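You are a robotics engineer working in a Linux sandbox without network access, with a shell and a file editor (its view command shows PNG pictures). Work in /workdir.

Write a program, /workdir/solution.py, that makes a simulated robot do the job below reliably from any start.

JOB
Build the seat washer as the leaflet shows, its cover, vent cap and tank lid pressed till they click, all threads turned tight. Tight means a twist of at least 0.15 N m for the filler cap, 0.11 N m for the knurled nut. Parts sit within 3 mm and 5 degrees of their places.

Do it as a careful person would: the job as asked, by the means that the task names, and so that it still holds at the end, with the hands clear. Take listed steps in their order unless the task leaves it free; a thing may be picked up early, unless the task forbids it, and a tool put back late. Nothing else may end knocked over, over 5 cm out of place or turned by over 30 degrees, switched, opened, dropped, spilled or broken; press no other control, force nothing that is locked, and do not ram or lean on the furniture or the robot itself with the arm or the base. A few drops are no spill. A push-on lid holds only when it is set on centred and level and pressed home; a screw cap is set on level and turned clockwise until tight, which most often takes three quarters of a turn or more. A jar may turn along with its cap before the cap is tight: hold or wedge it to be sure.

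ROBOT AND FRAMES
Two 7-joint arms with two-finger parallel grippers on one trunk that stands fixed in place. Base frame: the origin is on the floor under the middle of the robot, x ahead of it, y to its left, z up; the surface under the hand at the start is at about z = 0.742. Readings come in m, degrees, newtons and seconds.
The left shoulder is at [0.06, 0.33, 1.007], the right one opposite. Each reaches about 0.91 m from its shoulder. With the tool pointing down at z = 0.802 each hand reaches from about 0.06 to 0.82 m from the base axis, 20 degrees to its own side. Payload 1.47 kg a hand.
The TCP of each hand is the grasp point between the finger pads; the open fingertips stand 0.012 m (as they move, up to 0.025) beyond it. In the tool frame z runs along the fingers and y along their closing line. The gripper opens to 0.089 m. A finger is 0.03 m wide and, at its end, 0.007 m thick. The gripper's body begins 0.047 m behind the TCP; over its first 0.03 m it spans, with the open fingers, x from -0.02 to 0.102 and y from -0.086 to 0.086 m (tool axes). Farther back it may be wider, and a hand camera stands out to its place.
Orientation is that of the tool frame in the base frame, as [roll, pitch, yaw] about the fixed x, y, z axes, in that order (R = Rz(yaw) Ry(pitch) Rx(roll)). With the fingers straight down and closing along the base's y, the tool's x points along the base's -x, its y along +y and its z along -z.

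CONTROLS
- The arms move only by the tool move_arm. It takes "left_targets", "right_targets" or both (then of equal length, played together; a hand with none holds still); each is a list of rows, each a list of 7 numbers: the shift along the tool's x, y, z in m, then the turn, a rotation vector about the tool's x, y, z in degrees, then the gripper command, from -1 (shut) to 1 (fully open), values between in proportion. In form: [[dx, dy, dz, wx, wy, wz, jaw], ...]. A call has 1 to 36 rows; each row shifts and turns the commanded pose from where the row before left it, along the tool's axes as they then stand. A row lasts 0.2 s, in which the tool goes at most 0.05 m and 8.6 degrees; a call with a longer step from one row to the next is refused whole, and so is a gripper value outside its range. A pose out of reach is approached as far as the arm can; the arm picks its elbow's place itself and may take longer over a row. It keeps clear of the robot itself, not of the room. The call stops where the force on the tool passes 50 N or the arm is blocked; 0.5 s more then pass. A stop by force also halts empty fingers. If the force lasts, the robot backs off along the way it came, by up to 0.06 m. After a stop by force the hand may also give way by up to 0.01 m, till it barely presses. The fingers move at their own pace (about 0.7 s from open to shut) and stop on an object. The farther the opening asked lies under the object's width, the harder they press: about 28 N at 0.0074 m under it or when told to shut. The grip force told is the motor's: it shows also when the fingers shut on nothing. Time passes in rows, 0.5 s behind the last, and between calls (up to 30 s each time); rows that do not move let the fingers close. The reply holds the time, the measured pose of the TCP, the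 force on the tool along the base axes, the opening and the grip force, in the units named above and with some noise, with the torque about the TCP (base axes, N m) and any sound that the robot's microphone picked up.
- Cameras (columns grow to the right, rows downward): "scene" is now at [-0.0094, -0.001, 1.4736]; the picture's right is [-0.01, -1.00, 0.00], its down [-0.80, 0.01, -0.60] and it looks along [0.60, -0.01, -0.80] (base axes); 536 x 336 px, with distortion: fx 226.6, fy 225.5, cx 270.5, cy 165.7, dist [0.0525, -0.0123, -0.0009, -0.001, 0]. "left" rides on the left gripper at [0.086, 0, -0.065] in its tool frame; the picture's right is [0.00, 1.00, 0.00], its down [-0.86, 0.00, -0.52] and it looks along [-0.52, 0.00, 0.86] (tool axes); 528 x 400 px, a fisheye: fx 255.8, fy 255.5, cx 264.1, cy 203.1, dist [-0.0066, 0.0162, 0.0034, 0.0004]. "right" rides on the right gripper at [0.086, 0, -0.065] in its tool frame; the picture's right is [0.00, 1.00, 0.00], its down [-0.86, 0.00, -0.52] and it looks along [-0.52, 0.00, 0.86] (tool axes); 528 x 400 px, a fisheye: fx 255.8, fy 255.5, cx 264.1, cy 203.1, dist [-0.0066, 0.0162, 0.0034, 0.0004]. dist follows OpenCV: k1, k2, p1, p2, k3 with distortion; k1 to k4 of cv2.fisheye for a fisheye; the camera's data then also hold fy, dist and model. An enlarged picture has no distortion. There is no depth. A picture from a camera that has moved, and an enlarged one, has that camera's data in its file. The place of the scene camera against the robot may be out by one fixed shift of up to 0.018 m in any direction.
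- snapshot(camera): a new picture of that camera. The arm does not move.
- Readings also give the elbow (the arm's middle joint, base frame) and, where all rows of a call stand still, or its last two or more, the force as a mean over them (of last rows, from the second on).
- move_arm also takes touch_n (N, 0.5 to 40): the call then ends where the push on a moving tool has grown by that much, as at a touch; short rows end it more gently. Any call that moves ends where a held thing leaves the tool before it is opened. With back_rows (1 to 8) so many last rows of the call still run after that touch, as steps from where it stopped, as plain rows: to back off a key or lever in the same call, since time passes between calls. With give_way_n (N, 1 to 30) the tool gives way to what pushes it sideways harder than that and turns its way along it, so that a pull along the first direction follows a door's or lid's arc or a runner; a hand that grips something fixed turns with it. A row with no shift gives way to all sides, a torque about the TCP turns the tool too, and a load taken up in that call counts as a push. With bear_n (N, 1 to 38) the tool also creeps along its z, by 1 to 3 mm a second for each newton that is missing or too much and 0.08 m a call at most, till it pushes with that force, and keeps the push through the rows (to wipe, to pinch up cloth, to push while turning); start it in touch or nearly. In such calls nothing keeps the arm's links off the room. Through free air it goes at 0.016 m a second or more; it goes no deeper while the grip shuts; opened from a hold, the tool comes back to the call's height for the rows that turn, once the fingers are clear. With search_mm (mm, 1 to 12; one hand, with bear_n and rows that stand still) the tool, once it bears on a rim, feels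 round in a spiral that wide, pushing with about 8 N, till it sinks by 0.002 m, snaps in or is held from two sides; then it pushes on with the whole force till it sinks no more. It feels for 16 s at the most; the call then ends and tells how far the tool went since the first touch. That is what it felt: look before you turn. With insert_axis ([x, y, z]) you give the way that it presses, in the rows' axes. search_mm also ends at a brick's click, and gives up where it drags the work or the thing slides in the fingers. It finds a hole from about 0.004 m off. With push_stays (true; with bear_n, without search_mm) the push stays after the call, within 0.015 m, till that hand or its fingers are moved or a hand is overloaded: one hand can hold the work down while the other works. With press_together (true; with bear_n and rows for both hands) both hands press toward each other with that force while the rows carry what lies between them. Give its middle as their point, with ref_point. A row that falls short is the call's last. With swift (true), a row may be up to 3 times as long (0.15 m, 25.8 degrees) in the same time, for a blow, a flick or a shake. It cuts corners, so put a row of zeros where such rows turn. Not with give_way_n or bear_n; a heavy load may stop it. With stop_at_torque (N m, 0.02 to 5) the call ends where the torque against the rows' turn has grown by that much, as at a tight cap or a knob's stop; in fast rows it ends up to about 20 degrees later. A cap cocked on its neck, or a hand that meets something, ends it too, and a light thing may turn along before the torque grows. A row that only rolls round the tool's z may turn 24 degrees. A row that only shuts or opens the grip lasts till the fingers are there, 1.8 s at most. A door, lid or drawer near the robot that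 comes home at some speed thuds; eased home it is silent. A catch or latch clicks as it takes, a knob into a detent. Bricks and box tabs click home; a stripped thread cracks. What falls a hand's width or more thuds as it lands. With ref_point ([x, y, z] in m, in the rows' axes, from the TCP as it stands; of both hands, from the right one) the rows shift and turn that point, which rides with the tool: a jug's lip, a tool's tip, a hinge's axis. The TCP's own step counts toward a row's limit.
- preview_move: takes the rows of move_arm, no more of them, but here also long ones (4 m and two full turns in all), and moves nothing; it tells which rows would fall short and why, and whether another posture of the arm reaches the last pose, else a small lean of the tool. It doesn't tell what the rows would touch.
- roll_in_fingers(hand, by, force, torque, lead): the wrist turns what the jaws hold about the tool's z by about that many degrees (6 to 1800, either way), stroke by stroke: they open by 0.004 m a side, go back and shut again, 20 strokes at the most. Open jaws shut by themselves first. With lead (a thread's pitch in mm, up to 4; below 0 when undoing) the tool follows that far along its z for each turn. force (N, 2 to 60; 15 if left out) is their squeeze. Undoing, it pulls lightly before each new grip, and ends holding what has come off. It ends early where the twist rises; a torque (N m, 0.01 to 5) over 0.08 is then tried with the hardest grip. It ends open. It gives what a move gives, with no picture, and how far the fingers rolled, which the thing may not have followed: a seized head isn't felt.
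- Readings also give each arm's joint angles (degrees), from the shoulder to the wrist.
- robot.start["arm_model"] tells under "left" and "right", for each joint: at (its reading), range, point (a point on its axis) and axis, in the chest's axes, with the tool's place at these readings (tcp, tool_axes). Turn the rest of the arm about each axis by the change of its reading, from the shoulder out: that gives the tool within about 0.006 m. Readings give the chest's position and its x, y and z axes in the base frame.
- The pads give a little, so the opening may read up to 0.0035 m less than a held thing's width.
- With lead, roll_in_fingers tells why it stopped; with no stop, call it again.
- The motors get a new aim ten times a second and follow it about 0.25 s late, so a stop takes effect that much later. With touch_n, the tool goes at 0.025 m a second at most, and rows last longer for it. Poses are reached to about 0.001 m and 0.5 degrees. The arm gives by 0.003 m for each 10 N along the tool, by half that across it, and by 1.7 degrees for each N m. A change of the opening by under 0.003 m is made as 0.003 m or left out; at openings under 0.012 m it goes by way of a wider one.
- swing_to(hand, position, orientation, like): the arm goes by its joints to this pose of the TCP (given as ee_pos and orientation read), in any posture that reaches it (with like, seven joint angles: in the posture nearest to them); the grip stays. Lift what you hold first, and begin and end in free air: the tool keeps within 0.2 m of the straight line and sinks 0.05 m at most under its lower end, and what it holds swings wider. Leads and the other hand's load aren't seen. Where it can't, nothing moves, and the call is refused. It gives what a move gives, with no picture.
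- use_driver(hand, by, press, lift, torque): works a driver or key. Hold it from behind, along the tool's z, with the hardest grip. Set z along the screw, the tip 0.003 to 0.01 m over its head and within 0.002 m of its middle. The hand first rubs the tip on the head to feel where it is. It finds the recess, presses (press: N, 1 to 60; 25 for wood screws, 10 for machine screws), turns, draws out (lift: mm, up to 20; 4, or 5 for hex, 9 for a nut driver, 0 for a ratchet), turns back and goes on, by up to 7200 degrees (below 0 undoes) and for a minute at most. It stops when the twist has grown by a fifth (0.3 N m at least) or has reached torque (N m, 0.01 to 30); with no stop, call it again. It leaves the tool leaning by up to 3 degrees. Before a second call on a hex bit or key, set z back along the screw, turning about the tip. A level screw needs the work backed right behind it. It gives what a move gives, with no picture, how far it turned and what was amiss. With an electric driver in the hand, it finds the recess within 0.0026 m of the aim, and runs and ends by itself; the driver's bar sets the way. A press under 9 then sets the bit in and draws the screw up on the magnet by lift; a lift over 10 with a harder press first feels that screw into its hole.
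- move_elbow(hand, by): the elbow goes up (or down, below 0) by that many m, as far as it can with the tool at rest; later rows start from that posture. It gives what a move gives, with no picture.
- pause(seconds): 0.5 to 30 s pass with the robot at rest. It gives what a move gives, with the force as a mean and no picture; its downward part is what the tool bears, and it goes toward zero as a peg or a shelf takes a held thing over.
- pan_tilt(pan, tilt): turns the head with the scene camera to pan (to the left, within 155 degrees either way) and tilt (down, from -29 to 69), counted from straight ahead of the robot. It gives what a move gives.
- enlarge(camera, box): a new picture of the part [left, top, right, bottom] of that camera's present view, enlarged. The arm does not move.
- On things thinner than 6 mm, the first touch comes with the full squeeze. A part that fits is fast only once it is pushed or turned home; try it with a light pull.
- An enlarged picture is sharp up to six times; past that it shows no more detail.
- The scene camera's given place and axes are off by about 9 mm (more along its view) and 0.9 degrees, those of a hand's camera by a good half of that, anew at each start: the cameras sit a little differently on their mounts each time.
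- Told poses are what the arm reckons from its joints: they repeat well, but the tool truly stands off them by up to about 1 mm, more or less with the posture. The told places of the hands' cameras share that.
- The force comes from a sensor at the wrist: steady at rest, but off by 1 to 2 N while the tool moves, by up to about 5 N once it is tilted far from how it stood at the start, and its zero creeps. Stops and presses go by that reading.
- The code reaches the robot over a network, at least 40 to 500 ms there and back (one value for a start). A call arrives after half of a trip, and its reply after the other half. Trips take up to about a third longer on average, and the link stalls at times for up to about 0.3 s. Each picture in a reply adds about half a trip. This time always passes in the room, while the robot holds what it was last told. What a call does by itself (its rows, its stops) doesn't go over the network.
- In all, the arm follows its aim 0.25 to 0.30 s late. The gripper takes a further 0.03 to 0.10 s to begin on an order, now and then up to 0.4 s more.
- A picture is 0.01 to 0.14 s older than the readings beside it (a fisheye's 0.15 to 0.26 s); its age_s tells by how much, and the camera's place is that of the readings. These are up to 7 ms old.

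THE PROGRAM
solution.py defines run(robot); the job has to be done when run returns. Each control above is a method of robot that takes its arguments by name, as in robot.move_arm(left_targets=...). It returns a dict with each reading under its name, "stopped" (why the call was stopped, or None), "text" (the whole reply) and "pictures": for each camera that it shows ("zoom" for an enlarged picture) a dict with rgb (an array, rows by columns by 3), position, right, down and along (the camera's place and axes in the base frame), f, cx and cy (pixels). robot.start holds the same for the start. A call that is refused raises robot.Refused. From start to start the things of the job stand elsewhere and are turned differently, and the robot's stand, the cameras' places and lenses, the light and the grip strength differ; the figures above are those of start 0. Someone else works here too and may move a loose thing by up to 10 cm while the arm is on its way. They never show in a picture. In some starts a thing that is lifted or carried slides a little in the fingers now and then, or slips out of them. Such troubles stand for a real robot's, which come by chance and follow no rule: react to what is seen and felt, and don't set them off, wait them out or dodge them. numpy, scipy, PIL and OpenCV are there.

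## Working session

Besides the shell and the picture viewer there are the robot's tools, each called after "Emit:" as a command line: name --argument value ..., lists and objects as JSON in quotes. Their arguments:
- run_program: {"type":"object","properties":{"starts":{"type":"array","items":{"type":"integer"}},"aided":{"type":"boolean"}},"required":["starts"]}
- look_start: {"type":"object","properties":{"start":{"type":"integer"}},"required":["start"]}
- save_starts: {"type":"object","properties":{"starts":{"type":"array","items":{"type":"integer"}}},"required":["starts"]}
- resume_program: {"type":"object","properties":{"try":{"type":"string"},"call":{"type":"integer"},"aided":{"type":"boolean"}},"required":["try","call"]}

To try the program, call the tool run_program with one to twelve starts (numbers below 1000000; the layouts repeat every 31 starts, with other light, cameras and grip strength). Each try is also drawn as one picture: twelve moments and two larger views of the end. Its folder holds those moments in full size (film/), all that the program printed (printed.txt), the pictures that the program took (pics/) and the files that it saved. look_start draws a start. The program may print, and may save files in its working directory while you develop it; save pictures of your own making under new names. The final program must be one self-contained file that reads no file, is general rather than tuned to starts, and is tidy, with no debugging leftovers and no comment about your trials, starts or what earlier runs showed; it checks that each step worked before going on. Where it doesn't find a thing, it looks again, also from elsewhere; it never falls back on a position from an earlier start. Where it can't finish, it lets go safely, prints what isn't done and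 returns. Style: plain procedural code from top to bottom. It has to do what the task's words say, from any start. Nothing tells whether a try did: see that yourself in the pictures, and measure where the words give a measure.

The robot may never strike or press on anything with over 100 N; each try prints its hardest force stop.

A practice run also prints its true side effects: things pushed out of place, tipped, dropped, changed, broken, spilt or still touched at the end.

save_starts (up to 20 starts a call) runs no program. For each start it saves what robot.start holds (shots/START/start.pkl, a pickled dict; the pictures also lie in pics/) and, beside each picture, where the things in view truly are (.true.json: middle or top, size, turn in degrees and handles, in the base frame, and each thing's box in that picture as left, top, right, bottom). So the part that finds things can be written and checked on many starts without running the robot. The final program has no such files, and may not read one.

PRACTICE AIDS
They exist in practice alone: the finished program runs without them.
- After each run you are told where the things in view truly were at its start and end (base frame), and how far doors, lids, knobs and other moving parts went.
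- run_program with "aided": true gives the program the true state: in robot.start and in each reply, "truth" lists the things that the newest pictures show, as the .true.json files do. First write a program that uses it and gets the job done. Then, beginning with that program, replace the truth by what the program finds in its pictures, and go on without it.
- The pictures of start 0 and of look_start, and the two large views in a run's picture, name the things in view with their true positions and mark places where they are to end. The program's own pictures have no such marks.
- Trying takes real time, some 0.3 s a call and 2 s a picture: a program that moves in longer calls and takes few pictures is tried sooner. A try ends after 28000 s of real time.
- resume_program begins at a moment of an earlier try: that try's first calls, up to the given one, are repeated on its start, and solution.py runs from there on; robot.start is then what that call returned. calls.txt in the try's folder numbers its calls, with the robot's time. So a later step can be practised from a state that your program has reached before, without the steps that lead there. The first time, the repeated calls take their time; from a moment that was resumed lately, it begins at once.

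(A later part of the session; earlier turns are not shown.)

View /workdir/v.png

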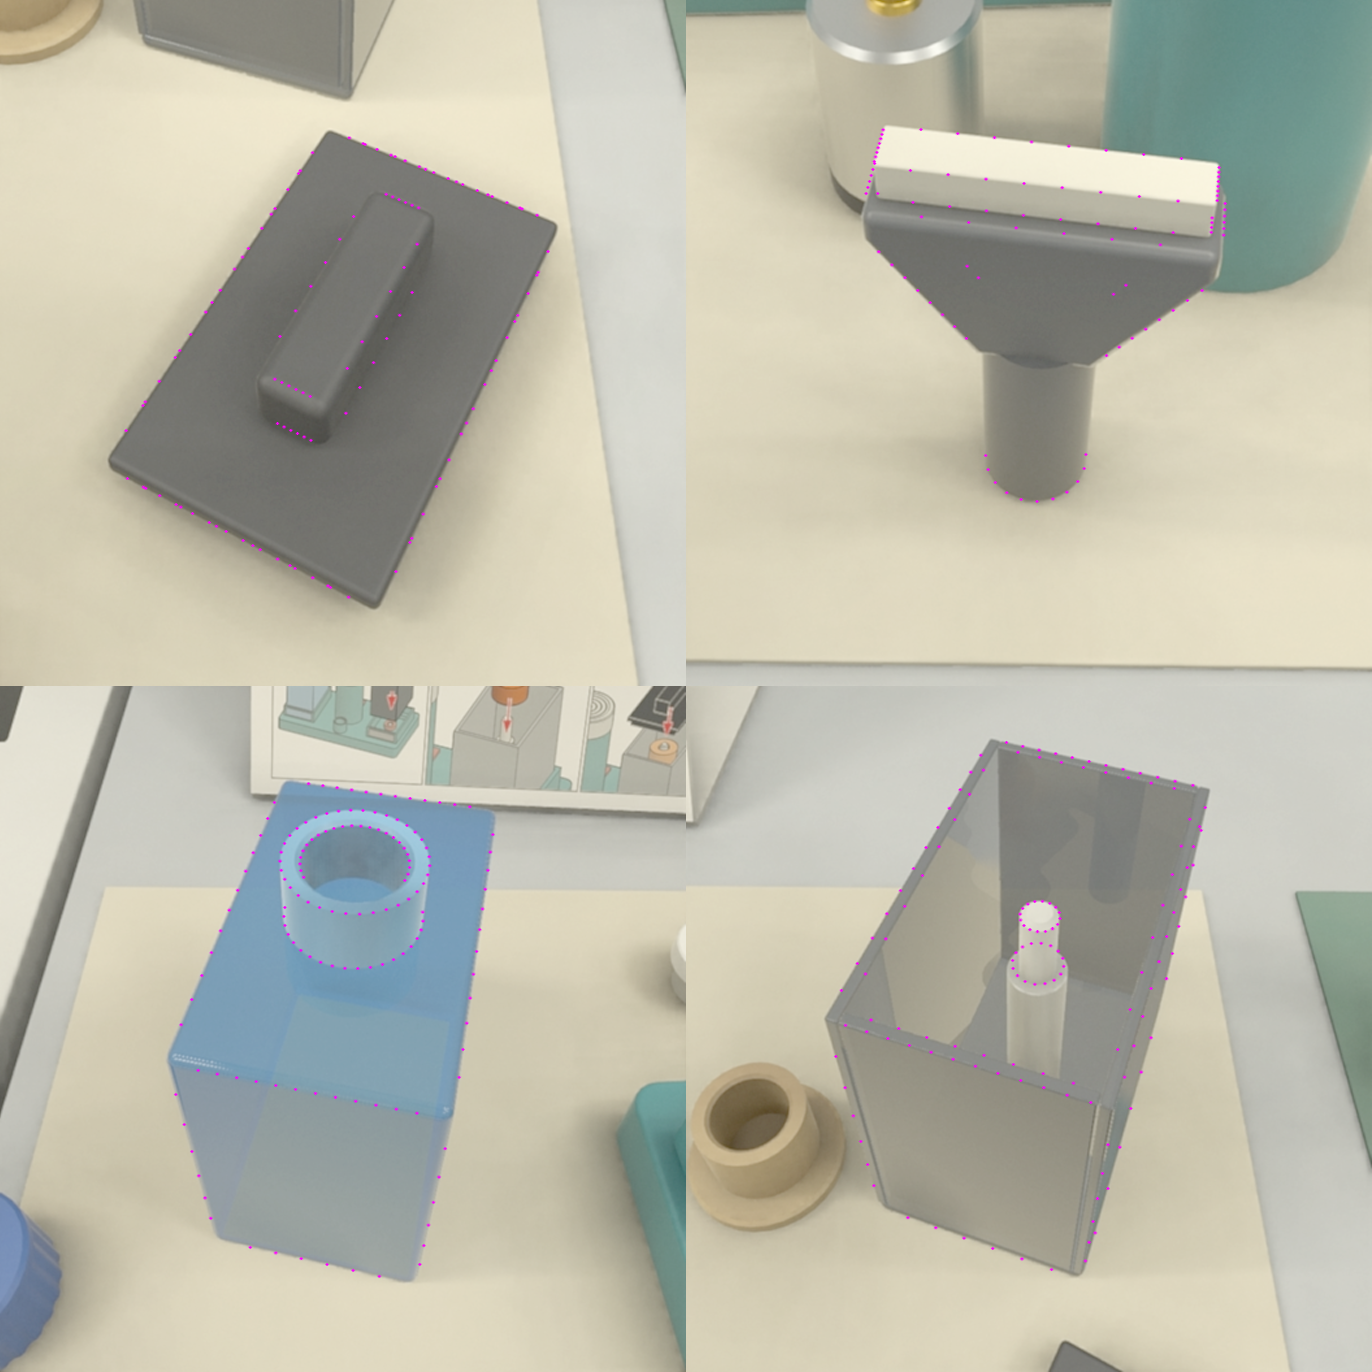

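```bash
cd /workdir; ls; cat src/a_geometry.py
```

```text
ba.py
ba2.py
cal0.npy
dv.py
e.py
edge0.py
fitbase.py
fitbase2.py
fitfinger.py
fitparts.py
lib0.py
mont.py
pics
rollcal.pkl
rollcal.py
runs
scalecheck.py
shots
solution.py
src
start0
t1.py
v.png
v2.png
"""Builds the seat washer in the order of its leaflet.

Every part has a small model of solids, edges and colours. The hand cameras are
first calibrated on their own fingers, then the models are matched to pictures
to find the parts, to see how a part sits in the fingers and where it must go.
Lengths are in mm and angles in degrees; a pose is a 4 x 4 matrix.
"""
import cv2
import numpy as np
from scipy.spatial.transform import Rotation

X, Y, Z = np.eye(3)


# ---------------------------------------------------------------- poses

def shift(x=0.0, y=0.0, z=0.0):
    pose = np.eye(4)
    pose[:3, 3] = x, y, z
    return pose


def turn(vector, about=(0, 0, 0)):
    """A turn by a rotation vector about a point."""
    pose = np.eye(4)
    pose[:3, :3] = Rotation.from_rotvec(vector, degrees=True).as_matrix()
    pose[:3, 3] = about - pose[:3, :3] @ about
    return pose


def inverse(pose):
    return np.linalg.inv(pose)


def carry(pose, points):
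    return np.asarray(points, float) @ pose[:3, :3].T + pose[:3, 3]


def turn_of(pose):
    return Rotation.from_matrix(pose[:3, :3]).as_rotvec(degrees=True)


def unit(vector):
    return vector / (np.linalg.norm(vector, axis=-1, keepdims=True) + 1e-12)


def wrap(angle):
    return (angle + 180) % 360 - 180


def bearing(vector):
    return np.degrees(np.arctan2(vector[1], vector[0]))


def angle_between(a, b):
    return np.degrees(np.arccos(np.clip(unit(a) @ unit(b), -1, 1)))


def levelled(pose):
    """The pose with its z axis set upright."""
    return shift(*pose[:3, 3]) @ turn(Z * bearing(pose[:3, 0]))


# ---------------------------------------------------------------- shapes

def tube(radius, low, high, wall=999, at=(0, 0)):
    return [1, *at, radius, radius, low, high, wall]


def block(half_x, half_y, low, high, wall=999, at=(0, 0)):
    return [0, *at, half_x, half_y, low, high, wall]


def distance(solids, points):
    """Signed distance of points from a union of tubes and blocks."""
    is_round, x, y, half_x, half_y, low, high, wall = np.asarray(solids, float).T
    dx = np.abs(points[..., :1] - x)
    dy = np.abs(points[..., 1:2] - y)
    side = np.where(is_round > 0, np.hypot(dx, dy) - half_x, corner(dx - half_x, dy - half_y))
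    side = np.maximum(side, -side - wall)
    return corner(side, np.maximum(low - points[..., 2:], points[..., 2:] - high)).min(-1)


def corner(a, b):
    return np.hypot(np.maximum(a, 0), np.maximum(b, 0)) + np.minimum(np.maximum(a, b), 0)


def ring(radius, z, count=36, at=(0, 0)):
    """Edge samples, each a point and the edge's direction there."""
    a = (np.arange(count) + 0.5) * 2 * np.pi / count
    return np.c_[at[0] + radius * np.cos(a), at[1] + radius * np.sin(a), np.full(count, z),
                 -np.sin(a), np.cos(a), np.zeros(count)]


def line(a, b, count):
    a, b = np.array(a, float), np.array(b, float)
    share = np.linspace(0, 1, count + 2)[1:-1, None]
    return np.c_[a + share * (b - a), np.tile(unit(b - a), (count, 1))]


def oblong(half_x, half_y, z, count=10, at=(0, 0), cut=0):
    x, y = at
    sides = []
    for s in (-1, 1):
        sides.append(line((x - half_x + cut, y + s * half_y, z), (x + half_x - cut, y + s * half_y, z), count))
        sides.append(line((x + s * half_x, y - half_y + cut, z), (x + s * half_x, y + half_y - cut, z), count))
    return np.vstack(sides)


def posts(half_x, half_y, low, high, count=6):
    return np.vstack([line((s * half_x, t * half_y, low), (s * half_x, t * half_y, high), count)
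                      for s in (-1, 1) for t in (-1, 1)])
```

```bash
cd /workdir; cat src/b_models.py; cat src/c_vision.py
```

```text
# ---------------------------------------------------------------- the parts
# A part's frame has its origin in the middle of its foot and z up. "walls" are
# round walls (radius, low, high), whose outline depends on the point of view.

def shape(solids, edges, walls=()):
    solids = np.array(solids, float)
    return {"solids": solids, "edges": np.vstack(edges), "walls": walls, "height": solids[:, 6].max(),
            "radius": np.where(solids[:, 0] > 0, solids[:, 3] + np.hypot(solids[:, 1], solids[:, 2]),
                               np.hypot(*(np.abs(solids[:, 1:3]) + solids[:, 3:5]).T)).max()}


CLEAN_SIDE, DIRTY_SIDE, HOLDER = (-94.3, 0), (94.3, 0), (0, -52.1)
POCKETS = (CLEAN_SIDE, DIRTY_SIDE)

SHAPES = {
    "base": shape(
        [block(135, 70, 0, 22), tube(25.1, 22, 48, 3), tube(14.1, 22, 45, 3.6, HOLDER), block(12, 7, 22, 25, at=(0, 50))]
        + [block(34, 51, 22, 48, 3.8, at) for at in POCKETS] + [tube(5.3, 22, 30, at=at) for at in POCKETS]
        + [block(30, 5, 22, 32, at=(at[0], y)) for at in POCKETS for y in (-42.4, 42.4)],
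        [oblong(135, 70, 22.4, 12, cut=12), ring(22.1, 47.9), ring(25.15, 47.9),
         ring(10.5, 45, 20, HOLDER), ring(14.1, 45, 20, HOLDER)]
        + [oblong(30.15, 47.1, 48, 8, at) for at in POCKETS] + [oblong(34, 50.95, 48, 8, at) for at in POCKETS]
        + [ring(5.3, 30, 12, at) for at in POCKETS]),
    "seal": shape([tube(12.9, 0, 8.5, 7)], [ring(12.9, 8.5, 48), ring(5.9, 7.7), ring(12.9, 0.3)], [(12.9, 0, 8.5)]),
    "boot": shape([tube(21.3, 0, 36, 2.9), tube(21, 0, 4)],
                  [ring(21.2, 36, 60), ring(19, 36, 48), ring(20.8, 0)], [(21.3, 2, 35)]),
    "motor": shape([tube(17.8, 0, 54), tube(6, 54, 56.5), tube(2.9, 56, 81)],
                   [ring(17.8, 53.3, 48), ring(6, 55.5, 20), ring(2.6, 80.8, 12), ring(17.8, 4), ring(17.5, 0.3)],
                   [(17.8, 4, 53), (2.9, 58, 80)]),
    "impeller": shape([tube(23.4, 0, 12, 20)],
                      [ring(23.4, 12, 60), ring(11.9, 12), ring(8, 12, 24), ring(3.4, 11.8, 16), ring(23.4, 0)]),
    "nut": shape([tube(10.8, 0, 13, 7.4)], [ring(10.8, 13, 48), ring(3.4, 12.8, 24), ring(10.8, 0)], [(10.8, 0, 13)]),
    "cover": shape([tube(29, 0, 97, 3), tube(25.8, 96, 104, 3.5), tube(26, 92, 95)],
                   [ring(25.8, 104, 48), ring(22.5, 103.5, 48), ring(28.8, 96.7, 48), ring(28.8, 0.5, 48)], [(29, 1, 96)]),
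    "foam": shape([tube(21.8, 0, 16.6), tube(20.6, 16, 18)], [ring(20.6, 18, 48), ring(21.8, 16.6, 48), ring(21.6, 0)],
                  [(21.8, 1, 16)]),
    "vent": shape([tube(29.2, 0, 21), tube(28.2, 20, 22)],
                  [ring(28.2, 22, 48), ring(29.3, 0)] + [ring(r, 22, 24) for r in (21, 18.8, 15.8, 13.6, 10.5, 8.3)],
                  [(29.2, 1, 21)]),
    "clean": shape([block(29.5, 46.5, 0, 97), tube(15.8, 97, 114, 4)],
                   [oblong(29.5, 46.5, 96.5, 12, cut=2), oblong(29.5, 46.5, 0.5, 6, cut=2), posts(29.2, 46.2, 2, 95),
                    ring(15.8, 114), ring(11.7, 113.3), ring(15.8, 97)], [(15.8, 97, 114)]),
    "strainer": shape([tube(10.6, 0, 15), tube(15.4, 15, 22.4), tube(14.8, 22, 23)],
                      [ring(14.8, 23), ring(15.4, 15), ring(10.6, 0, 20)] + [ring(r, 23, 20) for r in (10.9, 9.7, 8.1, 7)],
                      [(15.4, 15, 22)]),
    "cap": shape([tube(20.8, 0, 23), tube(20, 22, 24)], [ring(20, 24, 48), ring(20.8, 23, 48), ring(20.8, 0)],
                 [(20.8, 1, 23)]),
    "waste": shape([block(29.5, 46.5, 0, 96, 2), tube(7, 0, 74), tube(4.4, 74, 90)],
                   [oblong(29.5, 46.5, 96, 12), oblong(27.5, 44.5, 96, 8), oblong(29.5, 46.5, 0, 6), posts(29.5, 46.5, 2, 95),
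                    ring(4.4, 90, 16)], [(4.4, 75, 89)]),
    "float": shape([tube(14.9, 0, 18, 9.7)], [ring(14.9, 18, 48), ring(5.2, 17.1), ring(14.6, 0)], [(14.9, 0, 18)]),
    "lid": shape([block(27, 44, 0, 6), block(29.5, 46.5, 6, 10), block(7, 24, 10, 28)],
                 [oblong(29.5, 46.5, 9.5, 14), oblong(29.5, 46.5, 6.5, 6), oblong(6.5, 23.5, 27.5, 6, cut=1)]),
    "nozzle": shape([tube(10, 0, 45), block(19, 7, 45, 68), block(27, 7, 68, 80), block(25, 4, 80, 88)],
                    [oblong(25, 4, 88, 8), oblong(25, 4, 80, 8), oblong(27, 7, 79, 6), ring(10, 0, 20)], [(10, 1, 40)]),
}


# ---------------------------------------------------------------- the hand

FULLY_OPEN = 88.8
CAMERA_MOUNT = np.array([[0, -0.8558, -0.5173, 86.3], [1, 0, 0, 0], [0, -0.5173, 0.8558, -64.4], [0, 0, 0, 1]])


def fingertip(gap):
    """How far the fingertips stand beyond the TCP; the linkage swings them out as they close."""
    return np.sqrt(55 ** 2 - (gap / 2 - 9) ** 2) - 29.9


def hand_shape(gap):
    """The fingers and the body as the hand's own camera sees them."""
    tip, solids, edges = fingertip(gap), [block(20, 50, -120, -47)], []
    for s in (-1, 1):
        pad = s * gap / 2
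        solids += [block(15.5, 3.5, tip - 40, tip - 1.5, at=(0, pad + s * 3.5)),
                   block(7, 4, tip - 40, tip - 9, at=(0, pad + s * 10.5)),
                   block(15, 18, tip - 70, tip - 36, at=(0, pad + s * 18))]
        edges += [line((14.32, pad + s * 3, tip - 1.5), (14.32, pad + s * 6.5, tip - 1.5), 8),
                  line((15.65, pad + s * 7.03, tip - 3.5), (15.65, pad + s * 7.03, tip - 14.5), 10),
                  line((12, pad, tip - 2.5), (-12, pad, tip - 2.5), 12),
                  line((-14.38, pad, tip - 5), (-14.38, pad, tip - 33), 12)]
        if gap < 30:
            edges += [line((6.73, pad + s * 14.29, tip - 12), (6.73, pad + s * 14.29, tip - 25), 8),
                      line((13.37, pad + s * 0.2, tip - 2.5), (13.37, pad + s * 1.6, tip - 2.5), 3)]
    return shape(solids, edges)


def hand_balls(gap):
    """Balls (x, y, z, radius) that fill the hand: fingers, linkage, body, wrist and camera."""
    tip, balls = fingertip(gap), []
    for s in (-1, 1):
        pad = s * gap / 2
        balls += [(x, pad + s * 3.5, tip - z, 3.5) for x in (-12.5, -4, 4, 12.5) for z in (3.5, 14, 26)]
        balls += [(x, pad + s * 10, tip - z, 4.5) for x in (-3, 3) for z in (13, 25)]
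        balls += [(x, pad + s * y, tip - z, r) for x in (-7, 7) for y, z, r in ((9, 41, 9), (19, 52, 10), (30, 62, 12))]
        balls += [(x, s * y, -62, 15) for x in (-6, 6) for y in (12, 36)] + [(0, s * 13, -110, 38)]
    balls += [(0, 0, -150, 42), (0, 0, -195, 44), (0, 0, -247, 62), (88, 0, -68, 19), (60, 0, -90, 10), (-41, 0, -88, 19)]
    return np.array(balls)


# ---------------------------------------------------------------- matching models to pictures
# A picture is an enlarged (pinhole) view with the camera's pose and the hand it rides on.

def pixels(picture, points):
    local = carry(inverse(picture["camera"]), points)
    return local[..., :2] / np.maximum(local[..., 2:], 1.0) * picture["f"] + picture["centre"]


def sample(image, at):
    at = np.asarray(at, np.float32)
    flat = at.reshape(-1, at.shape[-2], 2)
    found = [cv2.remap(image, flat[k:k + 30000], None, cv2.INTER_LINEAR, borderMode=cv2.BORDER_REPLICATE)
             for k in range(0, len(flat), 30000)]
    return np.concatenate(found).reshape(at.shape[:-1] + image.shape[2:])


def in_frame(picture, at):
    return ((at > 3) & (at < np.array(picture["rgb"].shape[1::-1]) - 4)).all(-1)


def pixels_per_mm(picture, point):
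    return picture["f"] / max(carry(inverse(picture["camera"]), point)[2], 30)


def develop(picture):
    """Adds a smoothed copy with the shadows lifted, and its level of noise."""
    tone = cv2.GaussianBlur(16 * np.sqrt(picture["rgb"].astype(np.float32) + 8), (0, 0), 0.8)
    noise = np.median(np.linalg.norm(np.diff(tone, axis=1), axis=2))
    return dict(picture, tone=tone, noise=max(noise, 0.6), fields={})


def unhidden(points, eye, model, pose, margin):
    """Which points are seen from the eye past a body, found by marching along the lines of sight."""
    points, eye = carry(inverse(pose), points), carry(inverse(pose), eye)
    ray, length = unit(eye - points), np.linalg.norm(eye - points, axis=1)
    to_middle = Z * model["height"] / 2 - points
    nearest = np.clip((to_middle * ray).sum(1), 0, length)
    size = np.hypot(model["radius"], np.abs(model["solids"][:, 5:7] - model["height"] / 2).max())
    live = np.flatnonzero(np.linalg.norm(to_middle - nearest[:, None] * ray, axis=1) < size)
    seen, gone = np.ones(len(points), bool), np.full(len(points), 0.8)
    for _ in range(45):
        if not len(live):
            break
        gap = distance(model["solids"], points[live] + ray[live] * gone[live, None])
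        seen[live[gap < margin]] = False
        gone[live] += np.maximum(gap, 0.7)
        live = live[(gap >= margin) & (gone[live] < np.minimum(length[live] - 20, nearest[live] + size))]
    return seen


def outline(picture, model, pose, others):
    """The model's edge samples that the picture should show."""
    eye = picture["camera"][:3, 3]
    local = carry(inverse(pose), eye)
    edges = [model["edges"]]
    for radius, low, high in model["walls"]:
        if np.hypot(*local[:2]) > 1.5 * radius:
            for s in (-1, 1):
                a = np.arctan2(local[1], local[0]) + s * np.arccos(radius / np.hypot(*local[:2]))
                foot = radius * np.array([np.cos(a), np.sin(a), 0])
                edges.append(line(foot + Z * low, foot + Z * high, int(np.clip((high - low) / 3, 3, 20))))
    edges = np.vstack(edges)
    edges = edges[in_frame(picture, pixels(picture, carry(pose, edges[:, :3])))]
    if others is None:
        return edges
    edges = edges[unhidden(carry(pose, edges[:, :3]), eye, model, pose, -0.35)]
    for body, place in [(hand_shape(picture["gap"]), picture["tool"]), *others]:
        edges = edges[unhidden(carry(pose, edges[:, :3]), eye, body, place, -0.1)]
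    return edges


def edge_normals(picture, pose, edges):
    at = pixels(picture, carry(pose, edges[:, :3]))
    along = unit(pixels(picture, carry(pose, edges[:, :3] + 0.1 * edges[:, 3:])) - at)
    return at, along[:, ::-1] * (1, -1)


def edge_field(picture, level):
    """The direction of edges (as a doubled angle) in the picture made smaller by 2 ** (level / 2)."""
    if level not in picture["fields"]:
        factor = 2 ** (-level / 2)
        small = cv2.resize(picture["tone"], None, fx=factor, fy=factor, interpolation=cv2.INTER_AREA)
        dx, dy = cv2.Sobel(small, -1, 1, 0) / 8, cv2.Sobel(small, -1, 0, 1) / 8
        xx, yy, xy = (dx * dx).sum(2), (dy * dy).sum(2), (dx * dy).sum(2)
        field = np.dstack([xx - yy, 2 * xy]) / (xx + yy + 25 + 4 * np.median(xx + yy))[..., None]
        field[[0, -1]], field[:, [0, -1]] = 0, 0
        picture["fields"][level] = cv2.GaussianBlur(field, (0, 0), 0.7), factor
    return picture["fields"][level]


def sweep(pictures, model, poses, shifts, step, others=()):
    """Tries each pose with each shift and returns the one whose edges run most like the pictures'."""
    best = (-np.inf, poses[0])
    for pose in poses:
        total, count = np.zeros(len(shifts)), 0
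        for picture in pictures:
            edges = outline(picture, model, pose, others)
            if len(edges) < 8:
                continue
            scale = pixels_per_mm(picture, carry(pose, Z * model["height"]))
            field, factor = edge_field(picture, max(0, int(round(2 * np.log2(scale * step / 1.3)))))
            normal = edge_normals(picture, pose, edges)[1]
            wanted = np.c_[normal[:, 0] ** 2 - normal[:, 1] ** 2, 2 * normal[:, 0] * normal[:, 1]]
            at = pixels(picture, carry(pose, edges[:, :3]) + shifts[:, None])
            total += (sample(field, (at + 0.5) * factor - 0.5) * wanted).sum((1, 2))
            count += len(edges)
        if count and total.max() / count > best[0]:
            best = (total.max() / count, shift(*shifts[total.argmax()]) @ pose)
    return best[1]


def grid(step, *spans):
    """Shifts on a grid; each span is a direction and how far to go along it either way."""
    shifts = np.zeros((1, 3))
    for direction, reach in spans:
        count = int(np.ceil(reach / step))
        shifts = (shifts[:, None] + np.arange(-count, count + 1)[:, None] * step * direction).reshape(-1, 3)
    return shifts


def nearest_edges(picture, at, normal, window):
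    """For each sample: how far along its normal the likeliest edge lies, in pixels, and its strength."""
    steps = np.arange(-np.ceil(window) - 1, np.ceil(window) + 1.1, 0.5)
    spots = at[:, None] + normal[:, None] * steps[:, None]
    along = normal[:, None, ::-1] * (1, -1)
    profile = sum(sample(picture["tone"], spots + k * along) for k in (-1.2, 0, 1.2)) / 3
    slope, steps = np.linalg.norm(profile[:, 2:] - profile[:, :-2], axis=2), steps[1:-1]
    peaks = (slope[:, 1:-1] > slope[:, :-2]) & (slope[:, 1:-1] >= slope[:, 2:])
    merit = peaks * np.minimum(slope[:, 1:-1], 25) ** 0.7 * np.exp(-1.5 * (steps[1:-1] / window) ** 2)
    rows, k = np.arange(len(at)), merit.argmax(1) + 1
    before, top, after = slope[rows, k - 1], slope[rows, k], slope[rows, k + 1]
    between = 0.25 * (before - after) / np.minimum(before - 2 * top + after, -1e-6)
    return steps[k] + np.clip(between, -0.25, 0.25), top * (merit.max(1) > 0) / picture["noise"]


def refine(views, pose, slack, others=(), axes=np.eye(3), expected=None, windows=(1.5, 1.0, 0.6, 0.4, 0.4)):
    """Fits a pose to the edges in views, which are pairs of a picture and a model.

    slack tells how far the pose may stray from the expected one: three shifts along
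    the axes and three turns about them. Returns the pose, the share of the model's
    edges that were found, and how many were in view.
    """
    expected = pose if expected is None else expected
    middle = Z * views[0][1]["height"] * 0.7
    share, count = 0.0, 0
    for window in windows:
        pivot, rows, found = carry(pose, middle), [], []
        for picture, model in views:
            edges = outline(picture, model, pose, others)
            if not len(edges):
                continue
            scale = pixels_per_mm(picture, pivot)
            at, normal = edge_normals(picture, pose, edges)
            miss, strength = nearest_edges(picture, at, normal, max(window * scale, 1.5))
            points = carry(pose, edges[:, :3])
            moves = [np.broadcast_to(a, points.shape) for a in axes.T] + [np.cross(np.radians(a), points - pivot) for a in axes.T]
            slopes = np.array([((pixels(picture, points + 0.01 * m) - at) * normal).sum(1) * 100 for m in moves]).T
            scatter = np.hypot(0.3, 0.1 * scale)
            rows.append(np.c_[slopes / scatter, miss / scatter, np.clip((strength - 1.5) / 3, 0, 1)])
            found.append((strength > 2.2) & (np.abs(miss) < 2.5 * scatter))
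        if not rows:
            return pose, 0.0, 0
        rows, found = np.vstack(rows), np.concatenate(found)
        share, count = found.mean(), len(found)
        slopes, miss, trust = rows[:, :6], rows[:, 6], rows[:, 7] * min(1, 60 / count)
        strayed = np.r_[(pivot - carry(expected, middle)) @ axes, turn_of(pose @ inverse(expected)) @ axes]
        stiffness, change = 1 / np.square(slack), np.zeros(6)
        for _ in range(6):
            weight = trust / (1 + ((miss - slopes @ change) / (1 + 2 * window)) ** 2) ** 2
            change = np.linalg.solve(slopes.T * weight @ slopes + np.diag(stiffness),
                                     slopes.T * weight @ miss - stiffness * strayed)
        pose = shift(*axes @ change[:3]) @ turn(axes @ change[3:], pivot) @ pose
    return pose, share, count
```

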